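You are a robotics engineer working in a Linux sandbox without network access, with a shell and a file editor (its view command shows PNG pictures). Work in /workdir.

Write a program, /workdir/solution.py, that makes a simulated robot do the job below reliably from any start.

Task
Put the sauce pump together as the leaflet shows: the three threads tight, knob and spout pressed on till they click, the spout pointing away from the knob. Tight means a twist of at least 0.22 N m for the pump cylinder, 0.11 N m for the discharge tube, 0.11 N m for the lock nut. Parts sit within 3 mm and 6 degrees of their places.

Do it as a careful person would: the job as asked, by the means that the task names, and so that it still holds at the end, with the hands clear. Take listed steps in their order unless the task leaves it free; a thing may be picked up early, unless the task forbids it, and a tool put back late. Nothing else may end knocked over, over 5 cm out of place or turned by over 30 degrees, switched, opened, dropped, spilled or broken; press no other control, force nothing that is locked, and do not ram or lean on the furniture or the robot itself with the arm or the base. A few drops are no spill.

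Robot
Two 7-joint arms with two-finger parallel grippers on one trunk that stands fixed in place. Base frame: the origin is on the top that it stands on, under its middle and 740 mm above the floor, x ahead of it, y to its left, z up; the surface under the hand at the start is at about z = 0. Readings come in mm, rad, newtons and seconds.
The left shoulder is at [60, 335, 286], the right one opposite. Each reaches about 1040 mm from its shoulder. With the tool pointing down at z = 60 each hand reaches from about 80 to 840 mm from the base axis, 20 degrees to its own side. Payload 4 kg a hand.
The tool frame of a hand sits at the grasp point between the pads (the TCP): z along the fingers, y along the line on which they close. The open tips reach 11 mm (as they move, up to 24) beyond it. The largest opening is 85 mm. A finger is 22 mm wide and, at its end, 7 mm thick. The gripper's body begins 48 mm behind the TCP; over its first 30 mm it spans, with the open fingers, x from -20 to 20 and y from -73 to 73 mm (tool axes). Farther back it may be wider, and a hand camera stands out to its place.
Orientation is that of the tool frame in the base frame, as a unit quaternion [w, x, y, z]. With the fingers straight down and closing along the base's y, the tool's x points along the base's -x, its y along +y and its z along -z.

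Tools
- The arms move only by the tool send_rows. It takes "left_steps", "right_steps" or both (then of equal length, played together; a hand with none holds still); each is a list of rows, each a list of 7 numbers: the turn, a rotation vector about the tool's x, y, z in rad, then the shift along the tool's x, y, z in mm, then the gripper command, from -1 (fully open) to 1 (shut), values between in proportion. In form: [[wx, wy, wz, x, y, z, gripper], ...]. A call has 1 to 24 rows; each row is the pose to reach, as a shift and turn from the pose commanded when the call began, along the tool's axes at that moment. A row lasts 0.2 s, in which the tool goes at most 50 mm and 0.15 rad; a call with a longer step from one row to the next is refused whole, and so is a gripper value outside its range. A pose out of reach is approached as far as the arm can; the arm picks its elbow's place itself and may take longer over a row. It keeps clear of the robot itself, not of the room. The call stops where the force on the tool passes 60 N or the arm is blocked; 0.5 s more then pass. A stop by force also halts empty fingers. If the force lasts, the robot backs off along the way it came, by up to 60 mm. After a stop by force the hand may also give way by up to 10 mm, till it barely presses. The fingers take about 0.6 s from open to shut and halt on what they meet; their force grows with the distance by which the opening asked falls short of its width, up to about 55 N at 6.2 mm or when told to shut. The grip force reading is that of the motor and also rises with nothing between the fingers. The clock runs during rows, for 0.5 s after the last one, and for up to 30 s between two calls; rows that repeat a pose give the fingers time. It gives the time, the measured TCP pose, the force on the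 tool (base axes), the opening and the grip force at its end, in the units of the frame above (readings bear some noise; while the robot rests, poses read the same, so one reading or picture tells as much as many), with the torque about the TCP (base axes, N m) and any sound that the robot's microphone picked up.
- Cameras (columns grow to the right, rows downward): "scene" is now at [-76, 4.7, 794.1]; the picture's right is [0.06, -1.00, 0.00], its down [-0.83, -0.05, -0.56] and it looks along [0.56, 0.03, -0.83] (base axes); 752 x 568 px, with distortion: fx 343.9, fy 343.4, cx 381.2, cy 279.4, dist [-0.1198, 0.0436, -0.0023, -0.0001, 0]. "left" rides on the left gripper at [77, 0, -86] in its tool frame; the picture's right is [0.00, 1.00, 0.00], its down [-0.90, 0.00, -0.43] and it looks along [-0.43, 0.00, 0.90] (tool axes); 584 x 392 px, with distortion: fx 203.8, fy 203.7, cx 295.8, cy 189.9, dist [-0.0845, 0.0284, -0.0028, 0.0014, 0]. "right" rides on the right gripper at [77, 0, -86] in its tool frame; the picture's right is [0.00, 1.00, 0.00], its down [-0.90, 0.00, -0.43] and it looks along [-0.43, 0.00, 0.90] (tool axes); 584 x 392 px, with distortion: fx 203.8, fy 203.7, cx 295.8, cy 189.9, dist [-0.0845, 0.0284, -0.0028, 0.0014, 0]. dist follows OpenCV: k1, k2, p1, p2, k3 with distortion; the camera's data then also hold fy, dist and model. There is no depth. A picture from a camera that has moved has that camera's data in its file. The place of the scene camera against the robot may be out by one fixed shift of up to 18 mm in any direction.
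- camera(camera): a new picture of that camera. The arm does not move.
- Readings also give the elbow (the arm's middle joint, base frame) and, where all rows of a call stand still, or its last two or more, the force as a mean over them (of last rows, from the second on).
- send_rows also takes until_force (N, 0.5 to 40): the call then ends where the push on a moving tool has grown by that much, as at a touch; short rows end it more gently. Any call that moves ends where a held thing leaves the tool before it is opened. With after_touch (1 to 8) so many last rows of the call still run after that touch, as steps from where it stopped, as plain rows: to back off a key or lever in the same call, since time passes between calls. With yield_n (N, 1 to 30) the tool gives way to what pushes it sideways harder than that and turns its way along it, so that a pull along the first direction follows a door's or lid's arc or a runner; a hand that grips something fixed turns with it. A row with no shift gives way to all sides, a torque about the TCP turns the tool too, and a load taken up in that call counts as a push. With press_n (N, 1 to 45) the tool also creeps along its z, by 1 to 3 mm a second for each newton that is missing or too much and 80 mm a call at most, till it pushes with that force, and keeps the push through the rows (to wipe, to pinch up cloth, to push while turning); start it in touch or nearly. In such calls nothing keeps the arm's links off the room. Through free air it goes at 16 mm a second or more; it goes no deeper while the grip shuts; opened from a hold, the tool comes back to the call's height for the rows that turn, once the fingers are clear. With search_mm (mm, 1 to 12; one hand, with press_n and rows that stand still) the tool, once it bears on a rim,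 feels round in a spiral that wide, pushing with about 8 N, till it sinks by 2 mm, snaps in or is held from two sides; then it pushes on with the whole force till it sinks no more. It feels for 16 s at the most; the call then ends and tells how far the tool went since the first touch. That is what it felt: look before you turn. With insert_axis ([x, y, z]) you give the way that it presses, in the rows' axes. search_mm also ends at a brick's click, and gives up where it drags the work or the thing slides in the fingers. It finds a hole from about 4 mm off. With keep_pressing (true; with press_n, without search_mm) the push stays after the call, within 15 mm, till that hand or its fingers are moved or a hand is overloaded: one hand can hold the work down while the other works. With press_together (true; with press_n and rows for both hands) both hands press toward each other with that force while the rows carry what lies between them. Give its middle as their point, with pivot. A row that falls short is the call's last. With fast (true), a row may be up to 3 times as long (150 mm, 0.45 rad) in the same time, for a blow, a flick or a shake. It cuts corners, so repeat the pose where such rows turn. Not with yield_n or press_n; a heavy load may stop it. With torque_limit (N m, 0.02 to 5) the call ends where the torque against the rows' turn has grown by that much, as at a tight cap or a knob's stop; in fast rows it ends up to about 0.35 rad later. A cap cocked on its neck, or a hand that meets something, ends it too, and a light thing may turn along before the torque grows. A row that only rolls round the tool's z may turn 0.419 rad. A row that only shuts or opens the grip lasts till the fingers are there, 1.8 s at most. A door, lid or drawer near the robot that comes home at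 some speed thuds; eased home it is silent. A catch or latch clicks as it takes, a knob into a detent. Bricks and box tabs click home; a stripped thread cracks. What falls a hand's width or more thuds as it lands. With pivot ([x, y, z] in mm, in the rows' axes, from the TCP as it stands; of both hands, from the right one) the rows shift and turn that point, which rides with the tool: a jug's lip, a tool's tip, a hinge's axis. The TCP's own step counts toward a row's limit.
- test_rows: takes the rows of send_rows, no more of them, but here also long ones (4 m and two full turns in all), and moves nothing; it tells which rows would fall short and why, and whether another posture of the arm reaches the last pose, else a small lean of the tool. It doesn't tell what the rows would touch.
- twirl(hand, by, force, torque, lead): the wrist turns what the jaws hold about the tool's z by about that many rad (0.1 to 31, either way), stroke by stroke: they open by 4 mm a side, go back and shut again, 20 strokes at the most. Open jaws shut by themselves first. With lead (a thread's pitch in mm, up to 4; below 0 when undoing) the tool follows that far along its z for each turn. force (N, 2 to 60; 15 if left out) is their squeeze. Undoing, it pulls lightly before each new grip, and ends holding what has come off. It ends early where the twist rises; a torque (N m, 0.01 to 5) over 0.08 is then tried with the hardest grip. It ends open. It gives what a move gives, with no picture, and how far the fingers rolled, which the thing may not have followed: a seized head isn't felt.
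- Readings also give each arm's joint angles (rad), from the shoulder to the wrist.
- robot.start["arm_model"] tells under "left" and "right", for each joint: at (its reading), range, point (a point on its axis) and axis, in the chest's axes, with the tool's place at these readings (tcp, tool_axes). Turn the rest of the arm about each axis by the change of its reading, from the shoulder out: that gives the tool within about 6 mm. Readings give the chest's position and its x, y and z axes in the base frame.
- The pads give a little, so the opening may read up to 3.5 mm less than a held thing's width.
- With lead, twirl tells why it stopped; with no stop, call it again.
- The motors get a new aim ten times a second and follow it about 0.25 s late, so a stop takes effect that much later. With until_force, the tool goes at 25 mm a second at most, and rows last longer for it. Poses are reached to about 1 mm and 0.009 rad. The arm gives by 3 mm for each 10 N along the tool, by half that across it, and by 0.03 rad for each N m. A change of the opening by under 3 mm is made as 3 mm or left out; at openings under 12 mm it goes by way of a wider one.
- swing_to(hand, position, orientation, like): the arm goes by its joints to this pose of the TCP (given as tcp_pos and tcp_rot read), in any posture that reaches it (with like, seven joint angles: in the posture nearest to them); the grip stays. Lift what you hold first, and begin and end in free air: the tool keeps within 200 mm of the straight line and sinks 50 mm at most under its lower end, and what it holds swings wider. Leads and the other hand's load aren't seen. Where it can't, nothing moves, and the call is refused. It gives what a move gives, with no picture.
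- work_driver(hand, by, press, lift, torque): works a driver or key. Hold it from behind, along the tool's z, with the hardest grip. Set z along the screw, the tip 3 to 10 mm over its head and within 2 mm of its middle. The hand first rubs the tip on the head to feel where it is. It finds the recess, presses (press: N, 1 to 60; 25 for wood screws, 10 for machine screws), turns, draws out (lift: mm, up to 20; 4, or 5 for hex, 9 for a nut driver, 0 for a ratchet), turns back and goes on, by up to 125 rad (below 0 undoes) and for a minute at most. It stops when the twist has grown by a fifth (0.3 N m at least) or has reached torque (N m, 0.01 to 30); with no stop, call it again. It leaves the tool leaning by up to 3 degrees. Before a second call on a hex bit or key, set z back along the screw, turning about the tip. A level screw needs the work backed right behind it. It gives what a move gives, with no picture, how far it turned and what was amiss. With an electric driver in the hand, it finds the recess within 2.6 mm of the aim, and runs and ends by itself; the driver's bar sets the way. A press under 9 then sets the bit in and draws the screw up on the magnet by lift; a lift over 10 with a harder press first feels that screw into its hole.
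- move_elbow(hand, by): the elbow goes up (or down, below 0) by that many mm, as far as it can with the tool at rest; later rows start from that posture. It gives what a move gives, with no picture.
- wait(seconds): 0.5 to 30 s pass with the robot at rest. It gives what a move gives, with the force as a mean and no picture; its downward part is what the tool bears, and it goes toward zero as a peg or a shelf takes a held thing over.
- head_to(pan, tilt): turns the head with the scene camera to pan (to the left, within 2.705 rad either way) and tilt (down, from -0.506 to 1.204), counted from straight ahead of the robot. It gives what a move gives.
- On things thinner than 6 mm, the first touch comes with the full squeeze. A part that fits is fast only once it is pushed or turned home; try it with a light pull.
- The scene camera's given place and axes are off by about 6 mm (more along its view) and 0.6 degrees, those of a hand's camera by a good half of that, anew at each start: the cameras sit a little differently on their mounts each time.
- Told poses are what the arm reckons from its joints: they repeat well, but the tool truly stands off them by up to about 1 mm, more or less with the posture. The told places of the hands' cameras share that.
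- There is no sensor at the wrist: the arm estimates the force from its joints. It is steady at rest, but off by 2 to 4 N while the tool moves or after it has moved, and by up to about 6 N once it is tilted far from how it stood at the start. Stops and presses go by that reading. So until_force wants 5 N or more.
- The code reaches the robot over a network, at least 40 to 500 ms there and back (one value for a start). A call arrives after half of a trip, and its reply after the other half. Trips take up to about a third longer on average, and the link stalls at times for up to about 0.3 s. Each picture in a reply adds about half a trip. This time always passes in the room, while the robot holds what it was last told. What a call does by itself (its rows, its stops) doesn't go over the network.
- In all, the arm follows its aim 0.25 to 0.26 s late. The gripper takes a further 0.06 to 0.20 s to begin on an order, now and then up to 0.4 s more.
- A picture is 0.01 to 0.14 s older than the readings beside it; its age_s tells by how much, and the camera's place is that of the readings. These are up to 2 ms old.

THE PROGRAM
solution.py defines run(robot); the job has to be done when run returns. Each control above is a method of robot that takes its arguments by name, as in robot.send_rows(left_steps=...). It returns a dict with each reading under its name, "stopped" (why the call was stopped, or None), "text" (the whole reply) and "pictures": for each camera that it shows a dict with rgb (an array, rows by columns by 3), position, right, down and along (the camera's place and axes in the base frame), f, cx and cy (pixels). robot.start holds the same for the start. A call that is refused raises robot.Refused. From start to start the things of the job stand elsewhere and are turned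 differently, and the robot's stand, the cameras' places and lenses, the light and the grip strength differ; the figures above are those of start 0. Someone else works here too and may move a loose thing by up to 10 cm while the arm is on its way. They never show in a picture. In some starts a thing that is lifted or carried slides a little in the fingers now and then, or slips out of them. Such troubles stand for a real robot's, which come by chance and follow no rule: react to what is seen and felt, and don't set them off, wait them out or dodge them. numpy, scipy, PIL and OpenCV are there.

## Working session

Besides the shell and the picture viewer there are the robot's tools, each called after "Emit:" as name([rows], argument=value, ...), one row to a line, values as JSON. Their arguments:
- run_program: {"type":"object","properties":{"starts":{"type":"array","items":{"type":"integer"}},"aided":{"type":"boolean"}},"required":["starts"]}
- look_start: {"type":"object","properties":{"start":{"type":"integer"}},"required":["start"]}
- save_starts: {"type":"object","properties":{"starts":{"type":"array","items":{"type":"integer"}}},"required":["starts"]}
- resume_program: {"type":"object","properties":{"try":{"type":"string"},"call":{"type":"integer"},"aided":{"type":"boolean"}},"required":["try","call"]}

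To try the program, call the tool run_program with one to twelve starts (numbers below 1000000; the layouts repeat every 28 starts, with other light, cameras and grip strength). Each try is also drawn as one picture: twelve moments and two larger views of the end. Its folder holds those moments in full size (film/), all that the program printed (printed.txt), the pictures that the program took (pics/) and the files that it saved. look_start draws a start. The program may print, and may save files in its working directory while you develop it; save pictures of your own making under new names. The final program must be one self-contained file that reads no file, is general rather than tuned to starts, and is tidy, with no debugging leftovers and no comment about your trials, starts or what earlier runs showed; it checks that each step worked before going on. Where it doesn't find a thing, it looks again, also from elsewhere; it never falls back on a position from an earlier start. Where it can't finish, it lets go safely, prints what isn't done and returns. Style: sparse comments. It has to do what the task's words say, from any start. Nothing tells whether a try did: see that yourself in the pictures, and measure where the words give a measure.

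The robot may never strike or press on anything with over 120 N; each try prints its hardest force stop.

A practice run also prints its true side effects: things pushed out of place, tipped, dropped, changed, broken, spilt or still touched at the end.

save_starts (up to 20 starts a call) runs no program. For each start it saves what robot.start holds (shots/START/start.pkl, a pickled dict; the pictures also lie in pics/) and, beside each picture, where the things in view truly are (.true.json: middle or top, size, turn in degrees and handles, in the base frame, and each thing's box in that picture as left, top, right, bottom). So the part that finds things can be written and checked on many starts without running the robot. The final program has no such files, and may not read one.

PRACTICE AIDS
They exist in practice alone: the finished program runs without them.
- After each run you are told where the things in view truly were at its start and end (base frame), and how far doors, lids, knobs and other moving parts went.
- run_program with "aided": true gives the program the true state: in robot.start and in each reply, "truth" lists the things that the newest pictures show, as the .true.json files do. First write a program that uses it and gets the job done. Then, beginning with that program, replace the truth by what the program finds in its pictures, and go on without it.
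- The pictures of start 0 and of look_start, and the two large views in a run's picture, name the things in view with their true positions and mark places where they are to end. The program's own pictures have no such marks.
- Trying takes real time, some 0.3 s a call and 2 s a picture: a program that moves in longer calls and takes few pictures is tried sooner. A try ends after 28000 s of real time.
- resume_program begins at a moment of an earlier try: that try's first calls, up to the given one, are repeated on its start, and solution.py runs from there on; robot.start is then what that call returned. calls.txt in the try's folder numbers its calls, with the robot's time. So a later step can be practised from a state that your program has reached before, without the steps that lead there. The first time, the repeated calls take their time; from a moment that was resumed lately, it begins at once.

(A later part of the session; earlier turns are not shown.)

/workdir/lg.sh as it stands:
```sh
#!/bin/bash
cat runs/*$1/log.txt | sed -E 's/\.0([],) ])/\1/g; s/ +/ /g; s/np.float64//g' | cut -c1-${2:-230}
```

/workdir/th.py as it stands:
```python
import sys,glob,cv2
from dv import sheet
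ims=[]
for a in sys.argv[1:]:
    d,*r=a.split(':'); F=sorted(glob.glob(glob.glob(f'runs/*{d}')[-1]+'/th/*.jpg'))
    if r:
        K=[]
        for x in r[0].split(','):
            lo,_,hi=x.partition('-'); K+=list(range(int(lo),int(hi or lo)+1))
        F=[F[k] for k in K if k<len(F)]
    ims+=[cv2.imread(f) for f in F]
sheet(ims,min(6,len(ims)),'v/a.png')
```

```bash
cd /workdir && for s in 16 17 20; do echo "== $s"; ./lg.sh 049_start$s 220 | awk '/checkpoint blue ball/{f=1} f{print} /checkpoint seal/{exit}' ; done
```

```text
== 16
[300s c132] === checkpoint blue ball
[300s c132] plan seal 0.5s right final w 45 pitch 0 tool tilt 1 -> 0 from [-130.2 -105. 22.8] t 0.9
[309s c137] GONE [array([-314., -86., 14.])] ['guide bush']
[309s c137] search 2.5s 2 views; missing []
[309s c137] examine seal 2.7s False [-129.4 -104.9 22.5] t 0 like 1.11 th [23, 24]
[309s c137] plan seal 0.5s right final w 45 pitch 0 tool tilt 0 -> 0 from [-129.4 -104.9 22.5] t 0.0
[321s c142] examine seal 0.1s True [-129.1 -104.8 22.5] t 0 like 1.15 th [25, 26]
[330s c147] taken seal width 43.5/45 now 42.9 grip 0.0
[336s c151] pump 0.2s sup 0.51 moved 0.8 [0.9 0.5] -0.9 [27, 28]
[336s c151] held seal 0.12 d [0.84 0.52 0.01] [ 0. -0.2 -0. ] end [ 0.34 0.51 23.19] th 29
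[336s c151] mouth off (tool) [ 0. -0.17 0. ] [30]
[347s c160] probe seal sunk 6.3/5 end [-24.3 -0.3 31.7] F [ 0. 0. -1.] ERR -36.3 -144.5 tilt 0 z [20, 25] tgtilt 0
[357s c166] pump 0.2s sup 0.52 moved 0.1 [1. 0.6] -0.5 [31, 32]
[357s c166] inspect seal like 0.43 d [-0.1 -0.3 3.2] rot [-0.1 0.3 -0. ] [33, 34] False
[377s c175] search 0.7s 3 views; missing ['seal']
[447s c204] search 4.2s 10 views; missing ['seal']
[514s c229] search 3.6s 9 views; missing ['seal']
[514s c229] PRINT seal: the seal is not to be found
[514s c229] PRINT the seal is hard to see on the pump, but lies nowhere else
[514s c230] [('der seal', [-129.3, -104.1, 22.7], 135, 0, [20, 25]), ('ump body', [0, 1.2, 24.7], 135, 0, [12, 38])]
[514s c230] === checkpoint seal
== 17
[243s c112] === checkpoint blue ball
[243s c112] plan seal 0.8s right final w 45 pitch 0 tool tilt 0 -> 0 from [-130.1 -105.2 22.9] t 0.5
[254s c117] examine seal 0.2s True [-129.6 -104.5 22.5] t 0 like 1.20 th [20, 21]
[262s c123] taken seal width 43.8/45 now 42.7 grip 0.2
[271s c127] pump 0.2s sup 0.53 moved 0.5 [ 0.3 -0.6] -0.2 [22, 23]
[271s c127] held seal 0.12 d [ 0.06 0.82 -0.04] [-0. -1.7 -0. ] end [-0.43 0.8 22.94] th 24
[271s c127] mouth off (tool) [ 0.24 -0.01 0. ] [25]
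[280s c136] probe seal sunk 6.3/5 end [-24.2 0.6 31.7] F [-1. -0. 0.] ERR -107.1 -103.6 tilt 0 z [20, 25] tgtilt 0
[290s c142] pump 0.2s sup 0.54 moved 0.4 [ 0.7 -0.4] 0.1 [26, 27]
[290s c142] inspect seal like 0.43 d [-0.1 0.7 1. ] rot [ 0.2 -0.2 -0. ] [28, 29] False
[300s c149] search 0.8s 3 views; missing ['seal']
[364s c178] search 3.8s 10 views; missing ['seal']
[422s c203] search 3.6s 9 views; missing ['seal']
[422s c203] PRINT seal: the seal is not to be found
[422s c203] PRINT the seal is hard to see on the pump, but lies nowhere else
[422s c204] [('der seal', [-129.5, -103.4, 23.2], 135, 0, [20, 25]), ('ump body', [1.5, 0.3, 25.2], 135, 0, [12, 38])]
[422s c204] === checkpoint seal
== 20
[233s c107] === checkpoint blue ball
[233s c107] plan seal 0.5s left final w 45 pitch 0 tool tilt 1 -> 0 from [-130.1 -105.4 22.6] t 1.0
[244s c112] examine seal 0.2s True [-129.1 -105.7 22.5] t 0 like 0.84 th [20, 21]
[251s c117] taken seal width 43.6/45 now 43.2 grip 0.1
[261s c121] pump 0.9s sup 0.40 moved 0.8 [ 0.3 -0.7] -0.3 [22, 23]
[261s c121] held seal 0.09 d [-0.08 0.6 -0.02] [-0.1 -1. -0. ] end [-0.66 0.58 23.85] th 24
[261s c121] mouth off (tool) [ 0.86 -0.13 -0. ] [25]
[271s c130] probe seal sunk 7.0/5 end [-23.7 -0.4 31. ] F [1. 1. 1.] ERR -106.2 104.5 tilt 0 z [20, 25] tgtilt 0
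[281s c136] pump 1.0s sup 0.43 moved 0.3 [ 0.7 -0.6] -0.1 [26, 27]
[281s c136] inspect seal like 0.34 d [ 0.1 -0.6 1.1] rot [-0.2 -0.1 -0. ] [28, 29] False
[307s c146] search 0.7s 3 views; missing ['seal']
[375s c175] search 4.0s 10 views; missing ['seal']
[434s c200] search 4.2s 9 views; missing ['seal']
[434s c200] PRINT seal: the seal is not to be found
[434s c200] PRINT the seal is hard to see on the pump, but lies nowhere else
[434s c201] [('der seal', [-129.8, -105, 23.1], 135, 0, [20, 25]), ('ump body', [-0.5, 0.6, 25.1], 135, 0, [12, 38])]
[434s c201] === checkpoint seal
```

```bash
cd /workdir && for s in 13 14 15 16 18 25 27; do echo "== $s"; ./lg.sh 049_start$s 520 | grep -E "tighten" | sed -E "s/\[([0-9]+)s c[0-9]+\]//; s/\[\(.*//" ; done
```

```text
== 13
 tighten False need 0.30 11:116.0/135 6:114.0/135 11:111.0/135 22:109.0/135 22:106.0/135 21:103.0/135 11:101.0/135 13:98.0/135 5:96.0/135 4:93.0/135 20:90.0/135 9:88.0/135 13:86.0/135 12:83.0/135 
 tighten False need 0.38 9:-68.0/135 13:-68.0/135 16:-70.0/135 17:-73.0/135 26:-75.0/135 34:-78.0/135 28:-80.0/135 16:-83.0/135 8:-85.0/135 11:-88.0/135 7:-90.0/135 13:-93.0/135 23:-95.0/135 6:-98.0/135 
 tighten True need 0.35 17:24.0/135 12:21.0/135 9:19.0/135 6:16.0/135 16:14.0/135 24:11.0/135 15:9.0/135 23:6.0/135 44:4.0/135 62:2.0/135 72:0.0/135 
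 tighten False need 0.19 4:20.0/135 8:18.0/135 23:15.0/135 26:12.0/135 21:10.0/135 22:7.0/135 18:5.0/135 14:2.0/135 11:-1.0/135 18:-3.0/135 21:-6.0/135 25:-8.0/135 11:-11.0/135 19:-14.0/135 
 tighten False need 0.33 -1:82.0/134 -3:80.0/134 2:77.0/134 7:75.0/134 15:72.0/134 14:69.0/134 9:67.0/134 13:64.0/134 11:62.0/134 14:59.0/134 10:57.0/134 13:54.0/134 11:52.0/134 12:49.0/134 
 tighten True need 0.34 23:125.0/134 39:123.0/134 45:120.0/134 47:117.0/134 38:115.0/134 47:112.0/134 54:110.0/134 68:110.0/134 
 tighten True need 0.15 3:81.0/133 -4:78.0/133 2:76.0/133 4:73.0/133 3:71.0/133 2:68.0/133 -8:67.0/133 -1:66.0/133 -11:66.0/133 14:66.0/133 38:65.0/133 44:63.0/133 
== 14
 tighten True need 0.36 9:-70.0/136 15:-72.0/136 22:-75.0/136 10:-77.0/136 11:-80.0/136 11:-82.0/136 18:-85.0/136 30:-87.0/136 46:-89.0/136 65:-90.0/135 65:-91.0/135 
 tighten True need 0.17 3:-36.0/134 12:-39.0/134 10:-41.0/134 18:-44.0/134 17:-46.0/134 12:-49.0/134 14:-51.0/134 25:-53.0/133 15:-53.0/133 14:-53.0/133 25:-53.0/133 26:-54.0/133 23:-56.0/133 20:-58.0/133 39:-59.0/133 51:-59.0/133 
 tighten False need 0.16 8:-48.0/133 13:-55.0/133 11:-58.0/133 3:-61.0/133 -1:-63.0/133 1:-66.0/133 -3:-68.0/133 -4:-71.0/133 -1:-74.0/133 3:-77.0/133 1:-79.0/133 -2:-82.0/133 -3:-84.0/133 10:-87.0/133 6:-90.0/133 11:-92.0/133 -2:-95.0/133 7:-98.0/133 1:-100.0/133 8:-103.0/133 0:-105.0/133 -1:-108.0/133 -1:-111.0/133 7:-113.0/133 9:-116.0/133 11:-118.0/133 1:-121.0/133 8:-123.0/133 13:-126.0/133 12:-129.0/133 
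 tighten True need 0.16 4:-131.0/133 -1:-127.0/132 -4:-129.0/132 7:-132.0/132 0:-134.0/132 2:-137.0/132 5:-139.0/132 7:-141.0/132 1:-144.0/132 -8:-146.0/132 -5:-149.0/132 -4:-152.0/132 12:-154.0/132 9:-157.0/132 10:-159.0/132 7:-162.0/132 13:-164.0/132 18:-167.0/132 23:-169.0/132 17:-171.0/132 31:-172.0/132 52:-174.0/132 
== 15
 tighten True need 0.30 -14:-79.0/135 -1:-81.0/135 -11:-84.0/135 -3:-87.0/135 -2:-89.0/135 1:-87.0/130 6:-89.0/130 2:-92.0/130 2:-95.0/130 1:-97.0/130 1:-100.0/130 17:-103.0/130 40:-105.0/130 55:-107.0/130 65:-109.0/130 
 tighten True need 0.11 3:-68.0/128 23:-71.0/128 11:-73.0/128 15:-76.0/128 20:-79.0/128 29:-81.0/128 19:-84.0/128 28:-85.0/128 39:-85.0/128 
 tighten True need 0.11 -7:-102.0/127 6:-105.0/127 1:-107.0/127 11:-110.0/127 -10:-112.0/127 -2:-115.0/127 -19:-118.0/127 -16:-120.0/127 -20:-123.0/127 -1:-126.0/127 4:-128.0/127 1:-131.0/127 17:-133.0/127 12:-135.0/127 13:-138.0/127 22:-139.0/127 33:-139.0/127 31:-140.0/127 
== 16
 tighten True need 0.31 13:131.0/136 12:128.0/136 22:125.0/136 16:123.0/136 27:121.0/136 30:118.0/136 23:116.0/136 41:113.0/136 40:111.0/136 36:109.0/135 42:106.0/135 56:104.0/135 65:104.0/135 
 tighten True need 0.19 13:-82.0/133 5:-84.0/133 19:-87.0/133 24:-89.0/133 26:-92.0/133 29:-94.0/133 31:-96.0/133 23:-99.0/133 17:-101.0/133 32:-102.0/133 24:-102.0/133 21:-102.0/133 16:-102.0/133 19:-102.0/133 33:-102.0/133 46:-102.0/133 
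 tighten True need 0.19 9:-34.0/132 21:-37.0/132 29:-39.0/132 24:-39.0/132 18:-39.0/132 18:-37.0/132 19:-39.0/132 41:-40.0/132 60:-40.0/132 
== 18
 tighten True need 0.32 10:-93.0/135 5:-95.0/135 -5:-98.0/135 -6:-101.0/135 8:-104.0/135 8:-106.0/135 11:-108.0/135 6:-111.0/135 4:-114.0/135 37:-116.0/135 55:-117.0/135 35:-117.0/135 30:-117.0/135 21:-117.0/135 9:-117.0/135 12:-117.0/135 3:-117.0/135 42:-117.0/135 75:-118.0/135 
 tighten True need 0.22 20:95.0/135 16:92.0/135 23:90.0/134 20:88.0/134 29:85.0/134 12:83.0/134 25:80.0/134 44:80.0/134 36:79.0/134 28:79.0/134 30:79.0/134 24:79.0/134 16:79.0/134 22:79.0/134 52:79.0/134 46:79.0/134 
 tighten False need 0.17 2:115.0/133 -11:112.0/133 -9:110.0/133 2:107.0/133 7:104.0/133 0:102.0/133 3:100.0/133 14:98.0/133 16:95.0/133 15:93.0/133 -2:90.0/133 2:88.0/133 -10:85.0/133 0:83.0/133 
 tighten True need 0.14 -22:130.0/133 -10:128.0/133 -3:125.0/133 14:123.0/133 -7:120.0/133 6:118.0/133 1:115.0/133 -5:113.0/133 9:110.0/133 8:108.0/133 -2:105.0/133 22:104.0/133 3:104.0/133 10:104.0/133 -8:104.0/133 8:104.0/133 23:103.0/133 17:102.0/133 44:100.0/133 50:98.0/133 
== 25
 tighten True need 0.37 10:-31.0/135 7:-33.0/135 14:-36.0/135 13:-38.0/135 16:-40.0/135 22:-43.0/135 18:-46.0/135 19:-48.0/135 21:-51.0/135 22:-53.0/135 25:-56.0/135 32:-58.0/135 32:-61.0/135 60:-63.0/135 64:-64.0/135 
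 tighten True need 0.33 27:164.0/135 33:162.0/135 32:159.0/135 36:156.0/135 37:154.0/135 36:152.0/134 39:149.0/134 47:147.0/134 51:145.0/134 49:144.0/134 46:144.0/134 
 tighten False need 0.12 -5:-100.0/133 -11:-102.0/133 -9:-105.0/133 -4:-107.0/133 -2:-110.0/133 0:-113.0/133 1:-115.0/133 -2:-118.0/133 -7:-121.0/133 -20:-123.0/133 -12:-126.0/133 -9:-128.0/133 0:-130.0/133 12:-133.0/133 
 tighten True need 0.13 0:-35.0/132 -2:-37.0/132 -4:-40.0/132 -6:-42.0/132 2:-44.0/132 1:-47.0/132 -9:-49.0/132 -7:-52.0/132 6:-55.0/132 0:-57.0/132 -3:-59.0/132 -7:-62.0/132 -12:-64.0/132 -11:-66.0/132 -2:-69.0/132 0:-70.0/132 8:-70.0/132 3:-68.0/132 10:-70.0/132 12:-73.0/132 14:-75.0/132 24:-77.0/132 31:-78.0/132 31:-80.0/132 37:-81.0/132 
== 27
 tighten False need 0.27 1:110.0/135 -2:108.0/135 7:105.0/135 6:103.0/135 4:100.0/135 -1:98.0/135 -3:95.0/135 4:93.0/135 0:90.0/135 8:88.0/135 3:85.0/135 7:82.0/135 12:80.0/135 15:77.0/135 
 tighten True need 0.24 0:177.0/135 6:174.0/135 3:172.0/135 8:169.0/135 6:166.0/135 9:164.0/135 4:161.0/135 11:159.0/135 17:156.0/135 16:154.0/135 20:152.0/135 33:149.0/135 17:146.0/133 40:144.0/133 46:143.0/133 58:141.0/133 
 tighten False need 0.19 -15:-166.0/132 -12:-168.0/132 -10:-171.0/132 -4:-173.0/132 -8:-176.0/132 1:-178.0/132 4:180.0/132 6:178.0/132 9:176.0/132 16:174.0/132 18:172.0/132 13:170.0/132 18:168.0/132 13:165.0/132 22:164.0/132 32:164.0/132 27:164.0/131 16:164.0/131 10:164.0/131 12:164.0/131 13:164.0/131 12:164.0/131 18:164.0/131 30:164.0/131 28:164.0/131 23:164.0/131 22:164.0/131 26:164.0/131 18:164.0/131 9:164.0/131 
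 tighten False need 0.19 9:164.0/131 10:164.0/131 14:164.0/131 29:164.0/131 40:164.0/131 26:164.0/131 21:164.0/131 13:164.0/131 5:164.0/131 -9:164.0/131 0:164.0/131 6:164.0/131 21:164.0/131 14:163.0/131 16:163.0/131 16:163.0/131 16:163.0/131 16:163.0/131 11:163.0/131 15:163.0/131 13:163.0/131 28:163.0/131 20:163.0/131 21:163.0/131 14:163.0/131 7:163.0/131 12:163.0/131 8:163.0/130 4:163.0/130 20:163.0/130 
 tighten True need 0.19 31:163.0/131 36:163.0/131 33:163.0/131 30:163.0/131 30:163.0/130 33:163.0/130 
 tighten False need 0.11 -5:128.0/130 -3:126.0/130 -7:123.0/130 -13:121.0/130 -17:118.0/130 -16:115.0/130 -14:113.0/130 -13:110.0/130 -12:108.0/130 -14:105.0/130 -16:103.0/130 -1:100.0/130 5:97.0/130 3:95.0/130 -2:92.0/130 0:90.0/130 2:87.0/130 
 tighten True need 0.11 5:89.0/129 -1:87.0/129 3:84.0/129 2:82.0/129 2:80.0/129 -5:77.0/129 -3:75.0/129 -4:72.0/129 0:70.0/129 -4:67.0/129 -6:65.0/129 -9:62.0/129 -5:60.0/129 -3:57.0/129 4:55.0/129 10:52.0/129 16:50.0/129 24:48.0/129 29:46.0/129 50:45.0/129 
```

```bash
cd /workdir && grep -l crack runs/04[89]*/log.txt; for f in runs/04[89]_start*; do echo -n "$f: "; grep -hE "taken seal|held seal|inspect seal" $f/log.txt | sed -E 's/\[[0-9]+s c[0-9]+\]//; s/ +/ /g; s/ th .*//; s/ d \[.*\] end/ end/; s/ d \[.*//' | tr '\n' ';'; echo; done; ./lg.sh 049_start16 200 | awk '/checkpoint lock nut/{f=1} f{print}' | cut -c1-200 | head -90
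```

```text
runs/048_start12:  taken seal width 43.2/45.0 now 43.2 grip 0.6; held seal 0.47 end [ 0.56 0.11 18.45]; inspect seal like 1.03;
runs/048_start13:  taken seal width 43.2/45.0 now 43.2 grip 0.4; held seal 0.52 end [-0.79 -0.08 18.84]; inspect seal like 1.19;
runs/048_start14:  taken seal width 43.5/45.0 now 43.5 grip 0.1; held seal 0.55 end [-0.42 -0.13 18.45]; inspect seal like 1.20;
runs/048_start15:  taken seal width 43.3/45.0 now 43.3 grip 0.8; held seal 0.59 end [-0.42 -0.04 18.22]; inspect seal like 1.14;
runs/048_start16:  taken seal width 43.2/45.0 now 43.2 grip 0.1; held seal 0.60 end [-0.66 0.06 18.77]; inspect seal like 1.10;
runs/048_start17:  taken seal width 43.0/45.0 now 43.0 grip 0.1; held seal 0.57 end [-1.07 -0.02 18.66]; inspect seal like 1.19;
runs/048_start18:  taken seal width 43.8/45.0 now 43.8 grip 0.6; held seal 0.54 end [ 0.14 0.18 19.18]; inspect seal like 1.14;
runs/048_start19:  taken seal width 43.2/45.0 now 43.2 grip 0.3; held seal 0.60 end [ 0.08 -0.14 18.54]; inspect seal like 1.10;
runs/048_start20:  taken seal width 43.2/45.0 now 43.2 grip 0.8; held seal 0.49 end [-0.07 0.12 19.09]; inspect seal like 1.01;
runs/048_start21:  taken seal width 43.2/45.0 now 43.2 grip 1.6; held seal 0.44 end [ 0.33 -0.08 18.65]; inspect seal like 0.97;
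runs/048_start22:  taken seal width 43.7/45.0 now 43.7 grip 0.1; held seal 0.53 end [ 0.79 -0.06 19.05]; inspect seal like 1.11;
runs/048_start23:  taken seal width 43.2/45.0 now 43.2 grip 0.7; held seal 0.54 end [-0.08 0.02 18.99]; inspect seal like 1.12;
runs/049_start13:  taken seal width 43.6/45.0 now 43.6 grip 1.3; held seal 0.53 end [-0.55 -0.05 22.85]; inspect seal like 1.15;
runs/049_start14:  taken seal width 43.5/45.0 now 43.5 grip 0.2; held seal 0.59 end [-0.17 -0.15 22.88]; inspect seal like 1.05;
runs/049_start15:  taken seal width 43.7/45.0 now 43.7 grip 0.7; held seal 0.61 end [-0.77 -0.11 22.88]; inspect seal like 1.14;
runs/049_start16:  taken seal width 43.5/45.0 now 42.9 grip 0.0; held seal 0.12 end [ 0.34 0.51 23.19]; inspect seal like 0.43;
runs/049_start17:  taken seal width 43.8/45.0 now 42.7 grip 0.2; held seal 0.12 end [-0.43 0.8 22.94]; inspect seal like 0.43;
runs/049_start18:  taken seal width 43.8/45.0 now 43.8 grip 0.8; held seal 0.54 end [-0.64 0.08 22.52]; inspect seal like 1.17;
runs/049_start20:  taken seal width 43.6/45.0 now 43.2 grip 0.1; held seal 0.09 end [-0.66 0.58 23.85]; inspect seal like 0.34;
runs/049_start24:  taken seal width 43.7/45.0 now 43.7 grip 1.1; held seal 0.62 end [-0.45 0.08 23.77]; inspect seal like 1.11;
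runs/049_start25:  taken seal width 43.7/45.0 now 43.7 grip 0.8; held seal 0.49 end [-0.63 -0.15 22.97]; inspect seal like 1.10;
runs/049_start26:  taken seal width 43.7/45.0 now 43.7 grip 0.8; held seal 0.49 end [-0.3 0.02 23.26]; inspect seal like 0.94;
runs/049_start27:  taken seal width 43.5/45.0 now 43.5 grip 0.4; held seal 0.54 end [-0.47 0.1 22.8 ]; inspect seal like 1.08;
runs/049_start8:  taken seal width 43.7/45.0 now 43.7 grip 0.3; held seal 0.49 end [-0.55 0.02 22.86]; inspect seal like 1.07;
[1336s c683] === checkpoint lock nut
[1336s c683] plan guide bush 1.7s right to [-132. 42. 16.] t0 w 28 pitch 60 tool tilt 32 -> 60 from [-318.8 -84.2 13.8] t 91.5
[1363s c690] examine guide bush 1.3s False [-312.9 -84.1 13.9] t 91.5 like 0.51 th [102, 103]
[1363s c690] plan guide bush 3.4s right to [-134.7 44.7 20.7] t30.5 w 28 pitch 75 tool tilt 28 -> 44 from [-312.9 -84.1 13.9] t 91.5
[1385s c697] examine guide bush 0.6s True [-313.3 -85.4 14.1] t 91.5 like 0.88 th [104, 105]
[1396s c703] taken guide bush width 26.9/28 now 26.9 grip 17.8
[1406s c706] > swing_to {'hand': 'right'} 
[1417s c708] held guide bush 0.67 d [-2.62 0.4 2.73] [-0. 2. -0.] end [-12.1 0.37 28.87] th 106
[1424s c712] plan guide bush 1.9s right final w 28 pitch 25 tool tilt 25 -> 25 from [-132. 42. 19.5] t 0.0
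[1433s c717] examine guide bush 0.6s True [-135.2 45.7 19.5] t 0 like 1.24 th [107, 108]
[1442s c722] taken guide bush width 27.5/28 now 27.2 grip 18.2
[1452s c726] pump 0.4s sup 0.61 moved 1.2 [6. 2.5] -20.1 [109, 110]
[1452s c726] held guide bush 0.54 d [0.06 0.03 0.04] [ 0. -1.3 0. ] end [-4.57 0.02 30.49] th 111
[1452s c726] mouth off (tool) [-0.57 -0.24 -0.27] [112]
[1464s c735] probe guide bush sunk 5.1/88.5 end [-25.4 0.1 213.3] F [-2. -2. -1.] ERR -1.7 -1.4 tilt 1 z [213, 229] tgtilt 13
[1466s c738] probe guide bush sunk -92.3/2.5 end [-25.7 0. 213.3] F [-2. -2. -0.] ERR -1.3 -0.5 tilt 1 z [213, 229] tgtilt 13
[1469s c741] probe guide bush sunk -92.2/2.5 end [-25.8 0.4 213.2] F [-1. -2. -1.] ERR -1.7 -1.4 tilt 1 z [213, 228] tgtilt 13
[1472s c744] probe guide bush sunk -90.0/2.5 end [-24.9 -0. 211. ] F [-0. -1. 0.] ERR 0.9 -0.4 tilt 1 z [211, 227] tgtilt 13
[1476s c747] probe guide bush sunk -85.4/2.5 end [-25.3 -0.4 206.4] F [-1. -1. -1.] ERR 5.8 0.6 tilt 1 z [206, 222] tgtilt 13
[1481s c750] probe guide bush sunk -50.0/2.5 end [-27.2 0.6 171. ] F [ 0. -5. -1.] ERR 12.6 -1.4 tilt 1 z [171, 186] tgtilt 13
[1487s c753] probe guide bush sunk -20.5/2.5 end [-31. 0.1 141.5] F [ 2. -4. -2.] ERR 16.6 0.1 tilt 0 z [141, 157] tgtilt 13
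[1491s c756] probe guide bush sunk -13.6/2.5 end [-30.9 -2.1 134.6] F [ 2. -5. -2.] ERR 16.5 2.3 tilt 0 z [134, 150] tgtilt 13
[1500s c764] probe guide bush sunk -0.0/2.5 end [-26.2 -0.5 121. ] F [-2. -2. -1.] ERR 17.5 11.8 tilt 1 z [121, 136] tgtilt 13
[1509s c772] probe guide bush sunk -0.0/2.5 end [-24.3 1.9 121. ] F [ 0. -4. -1.] ERR 17.6 9.5 tilt 1 z [121, 136] tgtilt 13
[1517s c780] probe guide bush sunk -0.1/2.5 end [-25.7 2.3 121.2] F [-3. -2. -1.] ERR 17.6 9.5 tilt 1 z [121, 136] tgtilt 13
[1523s c786] probe guide bush sunk -0.1/2.5 end [-24. -0.1 121.2] F [-2. -2. -2.] ERR 15.3 11.7 tilt 1 z [121, 136] tgtilt 13
[1532s c794] probe guide bush sunk 0.3/2.5 end [-29. 0.3 120.7] F [-2. -1. 0.] ERR 19.3 10.9 tilt 1 z [121, 136] tgtilt 12
[1540s c802] probe guide bush sunk -0.0/2.5 end [-22.8 0. 121.1] F [ 3. -8. 5.] ERR 15.3 11.7 tilt 1 z [121, 136] tgtilt 13
[1552s c809] pump 1.9s sup 0.34 moved 9 [14.5 -0.4] -13.5 [113, 114]
[1552s c809] inspect guide bush like 0.26 d [ 0.7 -0.1 -0.2] rot [-0.1 0.2 -0. ] [115, 116] False
[1563s c816] search 2.7s 3 views; missing ['guide bush']
[1642s c845] search 11.0s 10 views; missing ['guide bush']
[1665s c852] search 5.2s 3 views; missing ['guide bush']
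[1726s c877] search 6.8s 9 views; missing ['guide bush']
[1726s c877] PRINT guide bush: the guide bush is not to be found
[1726s c877] PRINT the guide bush is hard to see on the pump, but lies nowhere else
[1726s c878] [('plunger', [-10.6, 9, 133.7], -18, 3, [49, 220]), ('ge plate', [15.6, 5.5, 118.7], 114, 0, [116, 121]), ('ide bush', [-26.8, 2.7, 127.7], -84, 0, [121, 136]), ('ump body', [12.8, -0.2, 
[1726s c878] === checkpoint guide bush
[1726s c878] plan first collar 1.5s right final w 22.6 pitch 15 tool tilt 15 -> 15 from [-258.4 -54.9 22.2] t 0.1
[1778s c889] examine first collar 0.1s True [-257.5 -55.1 22. ] t 0 like 0.96 th [117, 118]
[1788s c895] taken first collar width 22.4/22.6 now 22.4 grip 18.5
[1798s c899] pump 2.1s sup 0.46 moved 3.5 [14.8 3.1] -19.4 [119, 120]
[1798s c899] held first collar 0.59 d [-0.4 0.11 0.12] [ 0. 0.2 -0. ] end [ 1.34 0.09 24.46] th 121
[1798s c899] mouth off (tool) [ 0.53 -0.24 -0.14] [122]
[1814s c908] probe first collar sunk 66.4/64 end [-24.4 0.5 152.1] F [-1. -0. -1.] ERR -0.9 1.1 tilt 0 z [153, 163] tgtilt 4
[1827s c914] pump 2.0s sup 0.40 moved 2.1 [16.2 1.6] -17.6 [123, 124]
[1827s c914] inspect first collar like 0.68 d [ 0.1 -0.1 -1. ] rot [-0.1 0.2 -0. ] [125, 126] True
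[1827s c915] [('g collar', [-257.3, -119, 21.7], 135, 0, [17, 27]), ('g collar', [-9.2, 7.6, 139.7], 166, 8, [133, 147]), ('ump body', [12.8, -0.2, 24.7], 122, 0, [12, 38])]
[1827s c915] === checkpoint first collar
[1827s c915] plan second collar 1.7s right final w 22.6 pitch 15 tool tilt 15 -> 15 from [-258.6 -120.1 22.3] t 0.1
[1864s c924] examine second collar 0.1s True [-257.3 -120. 22. ] t 0 like 0.98 th [127, 128]
[1873s c929] taken second collar width 22.7/22.6 now 22.7 grip 18.8
[1884s c934] pump 2.2s sup 0.44 moved 2.2 [14.4 0.3] -15.4 [129, 130]
[1884s c934] held second collar 0.62 d [-0.44 0.05 0.15] [ 0. 1. -0.] end [ 0.72 0.06 24.75] th 131
[1884s c934] mouth off (tool) [-0.18 1.04 0.04] [132]
[1901s c943] probe second collar sunk 65.9/64 end [-23.4 0.6 152.6] F [-1. -0. -0.] ERR -0.9 1.1 tilt 1 z [153, 163] tgtilt 1
[1914s c949] pump 1.9s sup 0.37 moved 1.4 [14.9 1.6] -17.4 [133, 134]
[1914s c949] inspect second collar like 0.61 d [ 0.4 -0.4 -0.9] rot [ 0. 0.1 -0. ] [135, 136] True
[1914s c950] [('g collar', [-9.9, 6.9, 149.7], -173, 8, [143, 157]), ('g collar', [-9.9, 6.9, 139.7], 169, 8, [133, 147]), ('ump body', [12.8, -0.2, 24.7], 122, 0, [12, 38])]
[1914s c950] === checkpoint second collar
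[1914s c950] plan spring 0.6s right final w 18 pitch 0 tool tilt 1 -> 0 from [60.8 89.1 37.1] t 0.8
[1928s c955] examine spring 0.1s True [62.8 88.1 37. ] t 0 like 0.95 th [137, 138]
[1936s c959] taken spring width 17.6/18 now 17.6 grip 17.6
[1943s c963] pump 0.5s sup 0.48 moved 1.7 [14.8 3.3] -19.7 [139, 140]
[1943s c963] held spring 0.25 d [0.21 0.22 0.02] [ 0.2 -1.5 0. ] end [-0.23 0.23 52.98] th 141
[1943s c963] mouth off (tool) [0. 0. 0.] [142]
[1953s c971] probe spring sunk -0.4/64 end [-24.4 -0.3 218.9] F [-0. 0. -0.] ERR -2.8 5.1 tilt 1 z [218, 269] tgtilt 1
[1962s c979] probe spring sunk 0.4/64 end [-22.6 -1.9 218.1] F [-0. 1. 1.] ERR -0.8 5 tilt 1 z [218, 269] tgtilt 0
[1970s c987] probe spring sunk 0.4/64 end [-24.8 0.4 218.1] F [-1. 0. -0.] ERR -2.7 6.1 tilt 1 z [218, 269] tgtilt 0
[1979s c995] probe spring sunk 0.4/64 end [-23.5 0.3 218.1] F [0. 0. 0.] ERR -1.7 7.1 tilt 1 z [218, 269] tgtilt 0
[1987s c1003] probe spring sunk 0.4/64 end [-24.3 -1.6 218.1] F [-0. 1. 1.] ERR -1.8 5.1 tilt 1 z [218, 269] tgtilt 0
[1997s c1009] pump 0.5s sup 0.50 moved 1.5 [14.7 1.8] -18 [143, 144]
[1997s c1009] held spring 0.24 d [-0.04 -0.01 0.01] [-0.1 -1.2 -0. ] end [-0.81 0.26 53.38] th 145
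[1997s c1009] mouth off (tool) [0. 0. 0.] [146]
[2007s c1017] probe spring sunk 0.4/64 end [-23.7 -0.2 218.1] F [-0. 0. 1.] ERR -0.7 4.1 tilt 2 z [218, 269] tgtilt 0
[2016s c1025] probe spring sunk 0.4/64 end [-23.4 -1. 218.1] F [ 0. -0. 0.] ERR 0.3 4 tilt 2 z [218, 269] tgtilt 0
[2024s c1033] probe spring sunk 0.3/64 end [-24.6 0.2 218.2] F [ 0. -0. 1.] ERR -1.7 4.1 tilt 2 z [218, 269] tgtilt 0
[2033s c1041] probe spring sunk 0.7/64 end [-24.3 0.6 217.8] F [0. 0. 0.] ERR -1.6 5.1 tilt 2 z [218, 269] tgtilt 0
[2042s c1049] probe spring sunk 0.6/64 end [-24.5 -1.9 217.9] F [ 0. -0. 1.] ERR -0.8 3.1 tilt 2 z [218, 269] tgtilt 0
[2048s c1054] probe spring sunk 0.7/64 end [-22.2 -1.9 217.8] F [-0. 0. 0.] ERR 1.3 3.9 tilt 2 z [218, 269] tgtilt 0
[2056s c1062] probe spring sunk 0.6/64 end [-26.5 0.4 217.9] F [0. 0. 1.] ERR -2.7 4.2 tilt 2 z [218, 269] tgtilt 0
[2065s c1070] probe spring sunk 0.5/64 end [-22.8 -0.3 218. ] F [ 0. 0. -0.] ERR 0.4 5 tilt 2 z [218, 269] tgtilt 0
[2074s c1078] probe spring sunk 0.6/64 end [-25.2 -1.1 217.9] F [-0. 1. 1.] ERR -1.8 3.1 tilt 2 z [218, 269] tgtilt 0
[2082s c1086] probe spring sunk 0.8/64 end [-23. -1.6 217.7] F [ 0. 0. -0.] ERR 0.2 3 tilt 1 z [218, 268] tgtilt 0
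[2091s c1094] probe spring sunk 0.6/64 end [-24. 0.9 217.9] F [-1. 1. 0.] ERR -1.6 5.1 tilt 1 z [218, 269] tgtilt 0
[2100s c1102] probe spring sunk 0.6/64 end [-20.7 -1.8 217.9] F [0. 0. 0.] ERR 3.3 3.8 tilt 2 z [218, 269] tgtilt 0
[2109s c1110] probe spring sunk 0.6/64 end [-26.5 0.4 217.9] F [0. 1. 0.] ERR -3.7 4.3 tilt 1 z [218, 269] tgtilt 0
[2119s c1116] pump 0.6s sup 0.52 moved 1.7 [14.4 0.2] -15.2 [147, 148]
[2119s c1116] held spring 0.27 d [-0.52 -0.08 -0.05] [0.1 0.4 0. ] end [-1.16 0.13 53.33] th 149
[2119s c1116] mouth off (tool) [-0.08 -2.63 0.01] [150]
```

```bash
cd /workdir && cat src/h_search.py
```

```text
def open_pixels(view, solids):
    """1 where the picture shows the table or what lies on it, 0 where one of the solids is in the way."""
    rows, columns = view.rgb.shape[:2]
    uv = np.stack(np.meshgrid(np.arange(1, columns, 3.0), np.arange(1, rows, 3.0)), 2)
    rays = cv2.undistortPoints(((uv - view.centre) / view.focal).reshape(-1, 1, 2), np.eye(3), view.dist)[:, 0]
    rays, eye = np.column_stack([rays, np.ones(len(rays))]) @ view.place[:3, :3].T, view.eye
    ground = eye + rays * (eye[2] / np.maximum(-rays[:, 2:], 0.2))
    free = rays[:, 2] < -0.2
    for solid in solids:
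        free[free] = ~solid.hides(ground[free], eye, 2.5)
    return cv2.resize(free.reshape(uv.shape[:2]).astype(np.float32), (columns, rows))


def resting(part, axes, place):
    """The part's pose with its middle over the place and its lowest point at the place's height."""
    lowest = (part.skin @ axes.T)[:, 2].min() if not isinstance(part, Ball) else (axes @ part.middle)[2] - part.size
    return pose(place - (axes @ part.middle) * (1, 1, 0) - lowest * UP, axes)


class Search:
    """Edges and colours of several views, gathered on level planes, in which outlines are tried everywhere."""

    CELL, STEP, LEVELS, BINS, RIM = 2.0, 6.0, 11, 8, 46

    def __init__(self, views, board, known, low, high):
        self.board = board
        self.grid = np.stack(np.meshgrid(*[np.arange(a, b, self.CELL) for a, b in zip(low, high)], [0.0]), -1)[:, :, 0]
        rows, columns = self.grid.shape[:2]
        rims = [bar((*(BOARD_MIDDLE + BOARD_HALF * a), 8), (*(BOARD_MIDDLE + BOARD_HALF * b), 8), 0.5, 4).moved(board)
                for a, b in (((1, 1), (1, -1)), ((1, -1), (-1, -1)), ((-1, -1), (-1, 1)), ((-1, 1), (1, 1)))]
        layers = [(v, open_pixels(v, v.blinds + known), open_pixels(v, rims)) for v in views]
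        self.edges = np.zeros((self.LEVELS, self.BINS, rows + 2 * self.RIM, columns + 2 * self.RIM), np.int8)
        self.colours = np.zeros((self.LEVELS, len(COLOURS)) + self.edges.shape[2:], np.int8)
        inner = np.s_[self.RIM:-self.RIM, self.RIM:-self.RIM]
        for level in range(self.LEVELS):
            points = apply(board, self.grid + UP * level * self.STEP).astype(np.float32)
            total = sum(self.contribution(points, *layer) for layer in layers)
            mean = total[..., 1:3] / (total[..., :1] + 0.02)
            for k in range(self.BINS):
                angle = 2 * np.pi * k / self.BINS
                along = cv2.GaussianBlur(mean[..., 0] * np.cos(angle) + mean[..., 1] * np.sin(angle), (0, 0), 0.6)
                self.edges[level, k][inner] = 100 * np.clip(along, -0.15, 0.6)
            self.colours[level][(slice(None), *inner)] = np.moveaxis(total[..., 4:] / (total[..., 3:4] + 0.02), 2, 0) / 2.55

    def contribution(self, points, view, free, off_rims):
        coarse = points[::4, ::4]
        way = view.eye - coarse
        far = np.linalg.norm(way, axis=2)
        wide = np.stack(np.meshgrid(np.arange(points.shape[1]) / 4, np.arange(points.shape[0]) / 4), 2).astype(np.float32)
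        spread = cv2.remap(np.dstack([view.project(coarse), (way[..., 2] / far) ** 4 * (250 / far) ** 2]).astype(np.float32),
                           wide, None, cv2.INTER_LINEAR, borderMode=cv2.BORDER_REPLICATE)
        uv = np.ascontiguousarray(spread[..., :2])
        weight = cv2.erode(cv2.remap(free, uv, None, cv2.INTER_LINEAR), np.ones((3, 3))) * spread[..., 2]
        tones = sample(view.tones, uv)
        gx, gy = (cv2.Sobel(tones, cv2.CV_32F, *d, scale=0.125) for d in ((1, 0), (0, 1)))
        scale = 1 / ((gx * gx + gy * gy).sum(2) + 0.035**2)
        ones, trust = np.ones_like(weight), sample(off_rims, uv)
        found = [trust, (gy * gy - gx * gx).sum(2) * scale * trust, -2 * (gx * gy).sum(2) * scale * trust]
        return np.dstack(found + [ones, cv2.remap(view.colours, uv, None, cv2.INTER_NEAREST)]) * weight[..., None]

    def mean(self, maps, points, kinds):
        rows, columns = self.grid.shape[:2]
        total = np.zeros((rows, columns), np.int16)
        cells = np.round(points / (self.CELL, self.CELL, self.STEP)).astype(int) + (self.RIM, self.RIM, 0)
        for (x, y, level), kind in zip(cells, kinds):
            total += maps[min(level, self.LEVELS - 1), kind, y:y + rows, x:x + columns]
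        return total * np.float32(0.01 / len(points))

    def proposals(self, part, count):
        """The likeliest few poses of the part for each way that it can rest."""
        outside = (np.abs(self.grid[..., :2] - BOARD_MIDDLE) - BOARD_HALF).max(axis=2)
        surfaces = [(BOARD_TOP, outside < 0.5 * part.size), (0.0, outside > -0.5 * part.size)]
        inner, found = part.core, []
        for rest in part.rests():
            base = resting(part, rest, np.zeros(3))
            shape = part.shape.moved(base)
            points, tangents, _ = shape.edges(UP * 3000)
            if (points[:, 2] < 54).sum() < 12:
                points, tangents = shape.creases[:, :3], shape.creases[:, 3:6]
            keep = thinned(np.flatnonzero(points[:, 2] < 54), 70)
            points, slopes = points[keep], np.arctan2(tangents[keep, 1], tangents[keep, 0])
            inside = apply(base, inner)
            inside = inside[inside[:, 2] < 54]
            turns = 1 if part.round and abs(rest[2, 2]) > 0.99 else int(1.3 * part.size) + 4
            best, poses, which = np.zeros(outside.shape, np.float32), [], np.zeros(outside.shape, np.int16)
            for yaw in np.linspace(0, 2 * np.pi, turns, endpoint=False):
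                bins = np.round((slopes + yaw) * self.BINS / np.pi).astype(int) % self.BINS
                for height, allowed in surfaces:
                    T = pose(UP * height, rot(UP * yaw))
                    tint = self.mean(self.colours, apply(T, inside), [COLOURS.index(part.colour)] * len(inside))
                    outline = self.mean(self.edges, apply(T, points), bins)
                    score = (0.3 * tint**2 if part.colour == "wire" else (outline + 0.03) * (0.1 + tint)) * allowed
                    which[score > best] = len(poses)
                    best = np.maximum(best, score)
                    poses.append(T @ base)
            peaks = np.argwhere((best == cv2.dilate(best, np.ones((7, 7)))) & (best > 0.02))
            peaks = sorted(map(tuple, peaks), key=lambda at: -best[at])[:count]
            found += [(best[at], self.board @ pose(self.grid[at]) @ poses[which[at]]) for at in peaks]
        top = max((score for score, _ in found), default=0)
        return [T for score, T in found if score > 0.3 * top]


def tint(part, T, views, solids):
    """How far the pictures show the part's colour where it would be."""
    points, seen = apply(T, part.core), []
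    for view in views:
        uv = view.project(points[view.sees(points, solids)]).round().astype(int)
        seen += list(view.colours[uv[:, 1], uv[:, 0], COLOURS.index(part.colour)])
    return float(np.sum(seen)) / 255 / (len(seen) + 1)


def hover(part, T, board):
    """How far the part's lowest point is over the board or the table."""
    points = apply(inverse(board) @ T, part.skin if not isinstance(part, Ball) else [part.middle])
    ground = BOARD_TOP * (np.abs(points[:, :2] - BOARD_MIDDLE) < BOARD_HALF - 2).all(axis=1)
    return (points[:, 2] - ground).min() - part.size * isinstance(part, Ball)


def settle_on(part, T, views, solids, spread, board):
    """Fits a resting part near T to the views. Gives its pose and its likeness, about 1 for the real thing."""
    points, chosen = apply(T, part.core), []
    for view in sorted(views, key=lambda v: norm(v.eye - points.mean(axis=0))):
        if len(chosen) < 4 and view.sees(points, solids, 10).mean() > 0.35:
            chosen.append(view)
    if isinstance(part, Ball):
        turns = np.zeros((6, 0))
    elif part.round:
        flat = abs(T[2, 2]) > 0.99 and part.height > 0.8 * part.size
        turn = spread * (0.012 if flat else min(0.06, 2.0 / part.size))
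        turns = freedom(0, (turn, turn, 0), T[:3, :3])
    else:
        turns = freedom(0, spread * 0.035)
    T, support = fit(part.shape, T, chosen, np.hstack([freedom((spread, spread, min(spread, 3.0))), turns]), solids, layer=part.layer)
    space = hover(part, T, board)
    if chosen and 0.8 < abs(space) and space < 4:
        sight = unit(sum(unit(view.eye - apply(T, part.middle)) for view in chosen))
        down = fit(part.shape, shifted(T, -space * sight / max(sight[2], 0.5)), chosen,
                   np.hstack([freedom((1.5, 1.5, 0.2)), 0.3 * turns]), solids, layer=part.layer, tries=200)
        T, support = down if space < -1.5 or down[1] > 0.88 * support else (T, support)
    mirrors = part.colour == "steel" and part.round and abs(T[2, 2]) > 0.98
    return T, support * (0.25 + 0.75 * max(tint(part, T, chosen, solids), 0.65 * mirrors)) / part.usual


def try_rests(part, found, views, solids, board):
    """Tries the fit again with a round part resting in each of its ways."""
    T = found[0]
    turns = np.arctan2(T[1, 2], T[0, 2]) + SPINS[::4]
    place = np.r_[apply(T, part.middle)[:2], apply(T, part.skin)[:, 2].min() - hover(part, T, board)]
    for rest in part.rests() if part.round and not isinstance(part, Ball) else ():
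        for turn in turns if abs(rest[2, 2]) < 0.99 else turns[:1]:
            rival = settle_on(part, resting(part, rot(UP * turn) @ rest, place), views, solids, 3.0, board)
            found = rival if rival[1] > found[1] + 0.06 else found
    return found


def polish(part, found, views, solids, tries, board):
    """Tries the fit again from turned poses, for a part that leans on something."""
    rng = np.random.default_rng(2)
    for _ in range(0 if isinstance(part, Ball) else tries):
        T = found[0]
        start = motion(np.r_[0, 0, 0, rng.normal(size=3) * min(0.4, 9 / part.size)], apply(T, part.middle)) @ T
        found = max(found, settle_on(part, start, views, solids, 3.5, board), key=lambda f: f[1])
    return found


def find_board(view):
    """The board's rough pose, from its colour; it may be the wrong way round."""
    grid = np.stack(np.meshgrid(np.arange(0, 1100, 3.0), np.arange(-600, 600, 3.0), [BOARD_TOP]), -1)[:, :, 0]
    hue, depth, light = np.moveaxis(cv2.cvtColor(sample(view.rgb, view.project(grid)), cv2.COLOR_RGB2HSV), 2, 0)
    mask = cv2.morphologyEx(np.uint8((hue > 15) & (hue < 38) & (depth > 120) & (light > 40)), cv2.MORPH_OPEN, np.ones((3, 3)))
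    count, labels, stats, _ = cv2.connectedComponentsWithStats(mask)
    if count < 2:
        return None
    centre, size, angle = cv2.minAreaRect(grid[labels == 1 + np.argmax(stats[1:, 4])][:, :2].astype(np.float32))
    if np.abs(np.sort(size)[::-1] - 2 * BOARD_HALF).max() > 45:
        return None
    return pose((*centre, 0), rot(UP * np.radians((angle + 90 * (size[0] < size[1])) % 180))) @ pose((*-BOARD_MIDDLE, 0))


def find_leaflet(view, board, views):
    """The leaflet's pose behind the board, roughly from the scene's view and then from the others."""
    poses = np.array([board @ pose((u, v, 0), rot(UP * yaw)) for u in range(-200, 201, 12) for v in range(220, 340, 8)
                      for yaw in np.arange(-0.4, 0.41, 0.04)], np.float32)
    points, tangents, _ = LEAFLET.edges(apply(inverse(board @ pose((0, 270, 0))), view.eye))
    keep = thinned(np.arange(len(points)), 70)
    tones, scores = cv2.GaussianBlur(view.tones[..., 0], (0, 0), 1.5), []
    for batch in np.array_split(poses, 20):
        uv, ahead = (view.project(p @ batch[:, :3, :3].transpose(0, 2, 1) + batch[:, None, :3, 3])
                     for p in (points[keep], points[keep] + tangents[keep]))
        across = 2.5 * unit(ahead - uv)[..., ::-1] * (1, -1)
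        scores.append(np.minimum(np.abs(sample(tones, uv + across) - sample(tones, uv - across)), 0.15).mean(axis=1))
    rough = poses[np.argsort(-np.concatenate(scores))[:24:4]].astype(float)
    return max((fit(LEAFLET, T, views, freedom((18, 14, 0), (0, 0, 0.03))) for T in rough), key=lambda f: f[1])
```

```bash
cd /workdir && ./lg.sh 049_start16 260 | awk '/checkpoint discharge tube/{f=1} f{print} /checkpoint lock nut/{exit}' | grep -v stroke | cut -c1-260; python3 th.py 049_start16:109-116,119-120
```

```text
[998s c513] === checkpoint discharge tube
[998s c513] plan plunger 0.2s left final w 7.8 pitch 0 tool tilt 0 -> 0 from [ -27.3 -152. 97. ] t 0.1
[1015s c519] examine plunger 0.2s True [ -26.8 -152.7 96.2] t 0 like 1.55 th [63, 64]
[1022s c523] taken plunger width 8.0/7.8 now 8 grip 39.2
[1032s c527] pump 0.3s sup 0.65 moved 1.2 [ 2.1 -7.7] -2.7 [65, 66]
[1032s c527] held plunger 0.67 d [-0.55 -0.15 -0.03] [ 0.1 0. -0. ] end [ -0.26 -0.26 164.35] th 67
[1032s c527] mouth off (tool) [ 0.09 0.37 -0. ] [68]
[1047s c536] probe plunger sunk 66.4/66 end [-23.7 -0.4 49.6] F [-1. -3. 2.] ERR -1 1 tilt 0 z [50, 218] tgtilt 0
[1057s c542] pump 0.4s sup 0.63 moved 0.1 [ 2.1 -7.7] -2.6 [69, 70]
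[1057s c542] inspect plunger like 1.47 d [ 0.2 -0. -1.7] rot [ 0.2 -0.2 0. ] [71, 72] True
[1057s c543] [('plunger', [-21.2, -5.8, 133.7], -14, 0, [50, 218]), ('ump body', [2.2, -6.5, 24.7], 133, 0, [12, 38])]
[1057s c543] === checkpoint plunger
[1057s c543] plan bridge plate 0.2s right final w 56 pitch 0 tool tilt 1 -> 0 from [ 205.2 -135.1 23.5] t 0.6
[1082s c551] examine bridge plate 0.2s True [ 206.2 -135.9 23.5] t 0 like 1.02 th [73, 74]
[1090s c555] taken bridge plate width 56.0/56 now 56 grip 30.6
[1097s c559] pump 0.3s sup 0.66 moved 0.6 [ 2.6 -7.3] -2 [75, 76]
[1097s c559] held bridge plate 0.67 d [ 0.39 0.28 -0.21] [ 0. -0.6 0.3] end [20.56 0.37 15.63] th 77
[1097s c559] mouth off (tool) [ 0.24 -0.39 0. ] [78]
[1109s c566] probe bridge plate sunk 49.9/48.5 end [ 0.1 -0.6 168.6] F [ 0. 1. -1.] ERR -0.6 -1.3 tilt 1 z [168, 174] tgtilt 0
[1120s c574] probe bridge plate sunk 44.2/45 end [ -0.5 -0.7 116.8] F [-4. -2. 3.] ERR 0.1 -0.6 tilt 0 z [116, 122] tgtilt 0
[1132s c580] pump 1.8s sup 0.20 moved 0.7 [ 3. -7.9] -1.8 [79, 80]
[1132s c580] inspect bridge plate like 1.08 d [-0.4 -1.4 0.1] rot [ 0. -0.1 0.5] [81, 82] True
[1132s c581] [('ge plate', [1.5, -8.7, 118.7], 134, 0, [116, 121]), ('ump body', [2.2, -6.5, 24.7], 133, 0, [12, 38])]
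[1132s c581] === checkpoint bridge plate
[1132s c581] plan lock nut 1.0s left to [192. -30. 16.] t0 w 27.2 pitch 30 tool tilt 22 -> 30 from [175.7 107.3 13.9] t 47.1
[1164s c589] examine lock nut 1.0s False [179.9 107.8 14.8] t 80.1 like 0.67 th [83, 84]
[1164s c589] plan lock nut 6.1s left to [189.3 -27.3 24.7] t39.7 w 27.2 pitch 75 tool tilt 22 -> 35 from [179.9 107.8 14.8] t 80.1
[1179s c594] examine lock nut 0.5s False [174.7 110. 13.4] t 91.3 like 1.07 th [85, 86]
[1179s c594] plan lock nut 7.3s left to [-132. 45.8 24.7] t39.7 w 27.2 pitch 60 tool tilt 29 -> 26 from [174.7 110. 13.4] t 88.7
[1194s c599] examine lock nut 0.5s True [174.9 110.2 14.3] t 92.9 like 1.18 th [87, 88]
[1203s c604] taken lock nut width 28.2/27.2 now 28.2 grip 37.8
[1209s c606] held lock nut 0.60 d [ 0.26 0.08 -0.08] [-0. -0.8 0. ] end [ 5.32 0.09 22.95] th 89
[1216s c610] plan lock nut 0.4s right final w 27.2 pitch 0 tool tilt 0 -> 0 from [-132. 42. 18.] t 0.0
[1246s c619] examine lock nut 0.5s False [-132.7 47.3 18. ] t 0 like 1.05 th [90, 91]
[1246s c619] plan lock nut 0.4s right final w 27.2 pitch 0 tool tilt 0 -> 0 from [-132.7 47.3 18. ] t 0.0
[1255s c624] examine lock nut 0.5s True [-132.7 47.4 18. ] t 0 like 1.06 th [92, 93]
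[1264s c629] taken lock nut width 27.2/27.2 now 27.2 grip 34.1
[1276s c634] pump 1.7s sup 0.45 moved 1.2 [ 2. -7.2] -1.6 [94, 95]
[1276s c634] held lock nut 0.67 d [-0.1 0.09 0.01] [-0. -1.4 0. ] end [-0.18 0.11 26.09] th 96
[1276s c634] mouth off (tool) [-1.72 -0.01 -0. ] [97]
[1290s c643] probe lock nut sunk 33.9/32 end [ 39.6 -0.2 127.1] F [ 1. -0. 0.] ERR 0.9 -0.4 tilt 179 z [127, 140] tgtilt 0
[1298s c648] fast True
[1323s c675] tighten True need 0.19 9:-34.0/132 21:-37.0/132 29:-39.0/132 24:-39.0/132 18:-39.0/132 18:-37.0/132 19:-39.0/132 41:-40.0/132 60:-40.0/132 [('ge plate', [5, 4.8, 118.7], 113, 0, [116, 122]), ('lock nut', [40.3, -9.4, 126.7], -40, 180, [121, 133]),
[1336s c682] pump 1.8s sup 0.40 moved 11.1 [5.3 3.4] -22.4 [98, 99]
[1336s c682] inspect lock nut like 0.92 d [0.1 0.3 0. ] rot [ 0.6 -0. 0. ] [100, 101] True
[1336s c683] [('plunger', [-19.1, 11.8, 134.7], -15, 13, [47, 222]), ('ge plate', [5, 4.8, 118.7], 114, 0, [116, 121]), ('lock nut', [40.3, -9.4, 126.7], -39, 180, [121, 133]), ('ump body', [2.9, -7.2, 24.7], 132, 0, [12, 38])]
[1336s c683] === checkpoint lock nut
```

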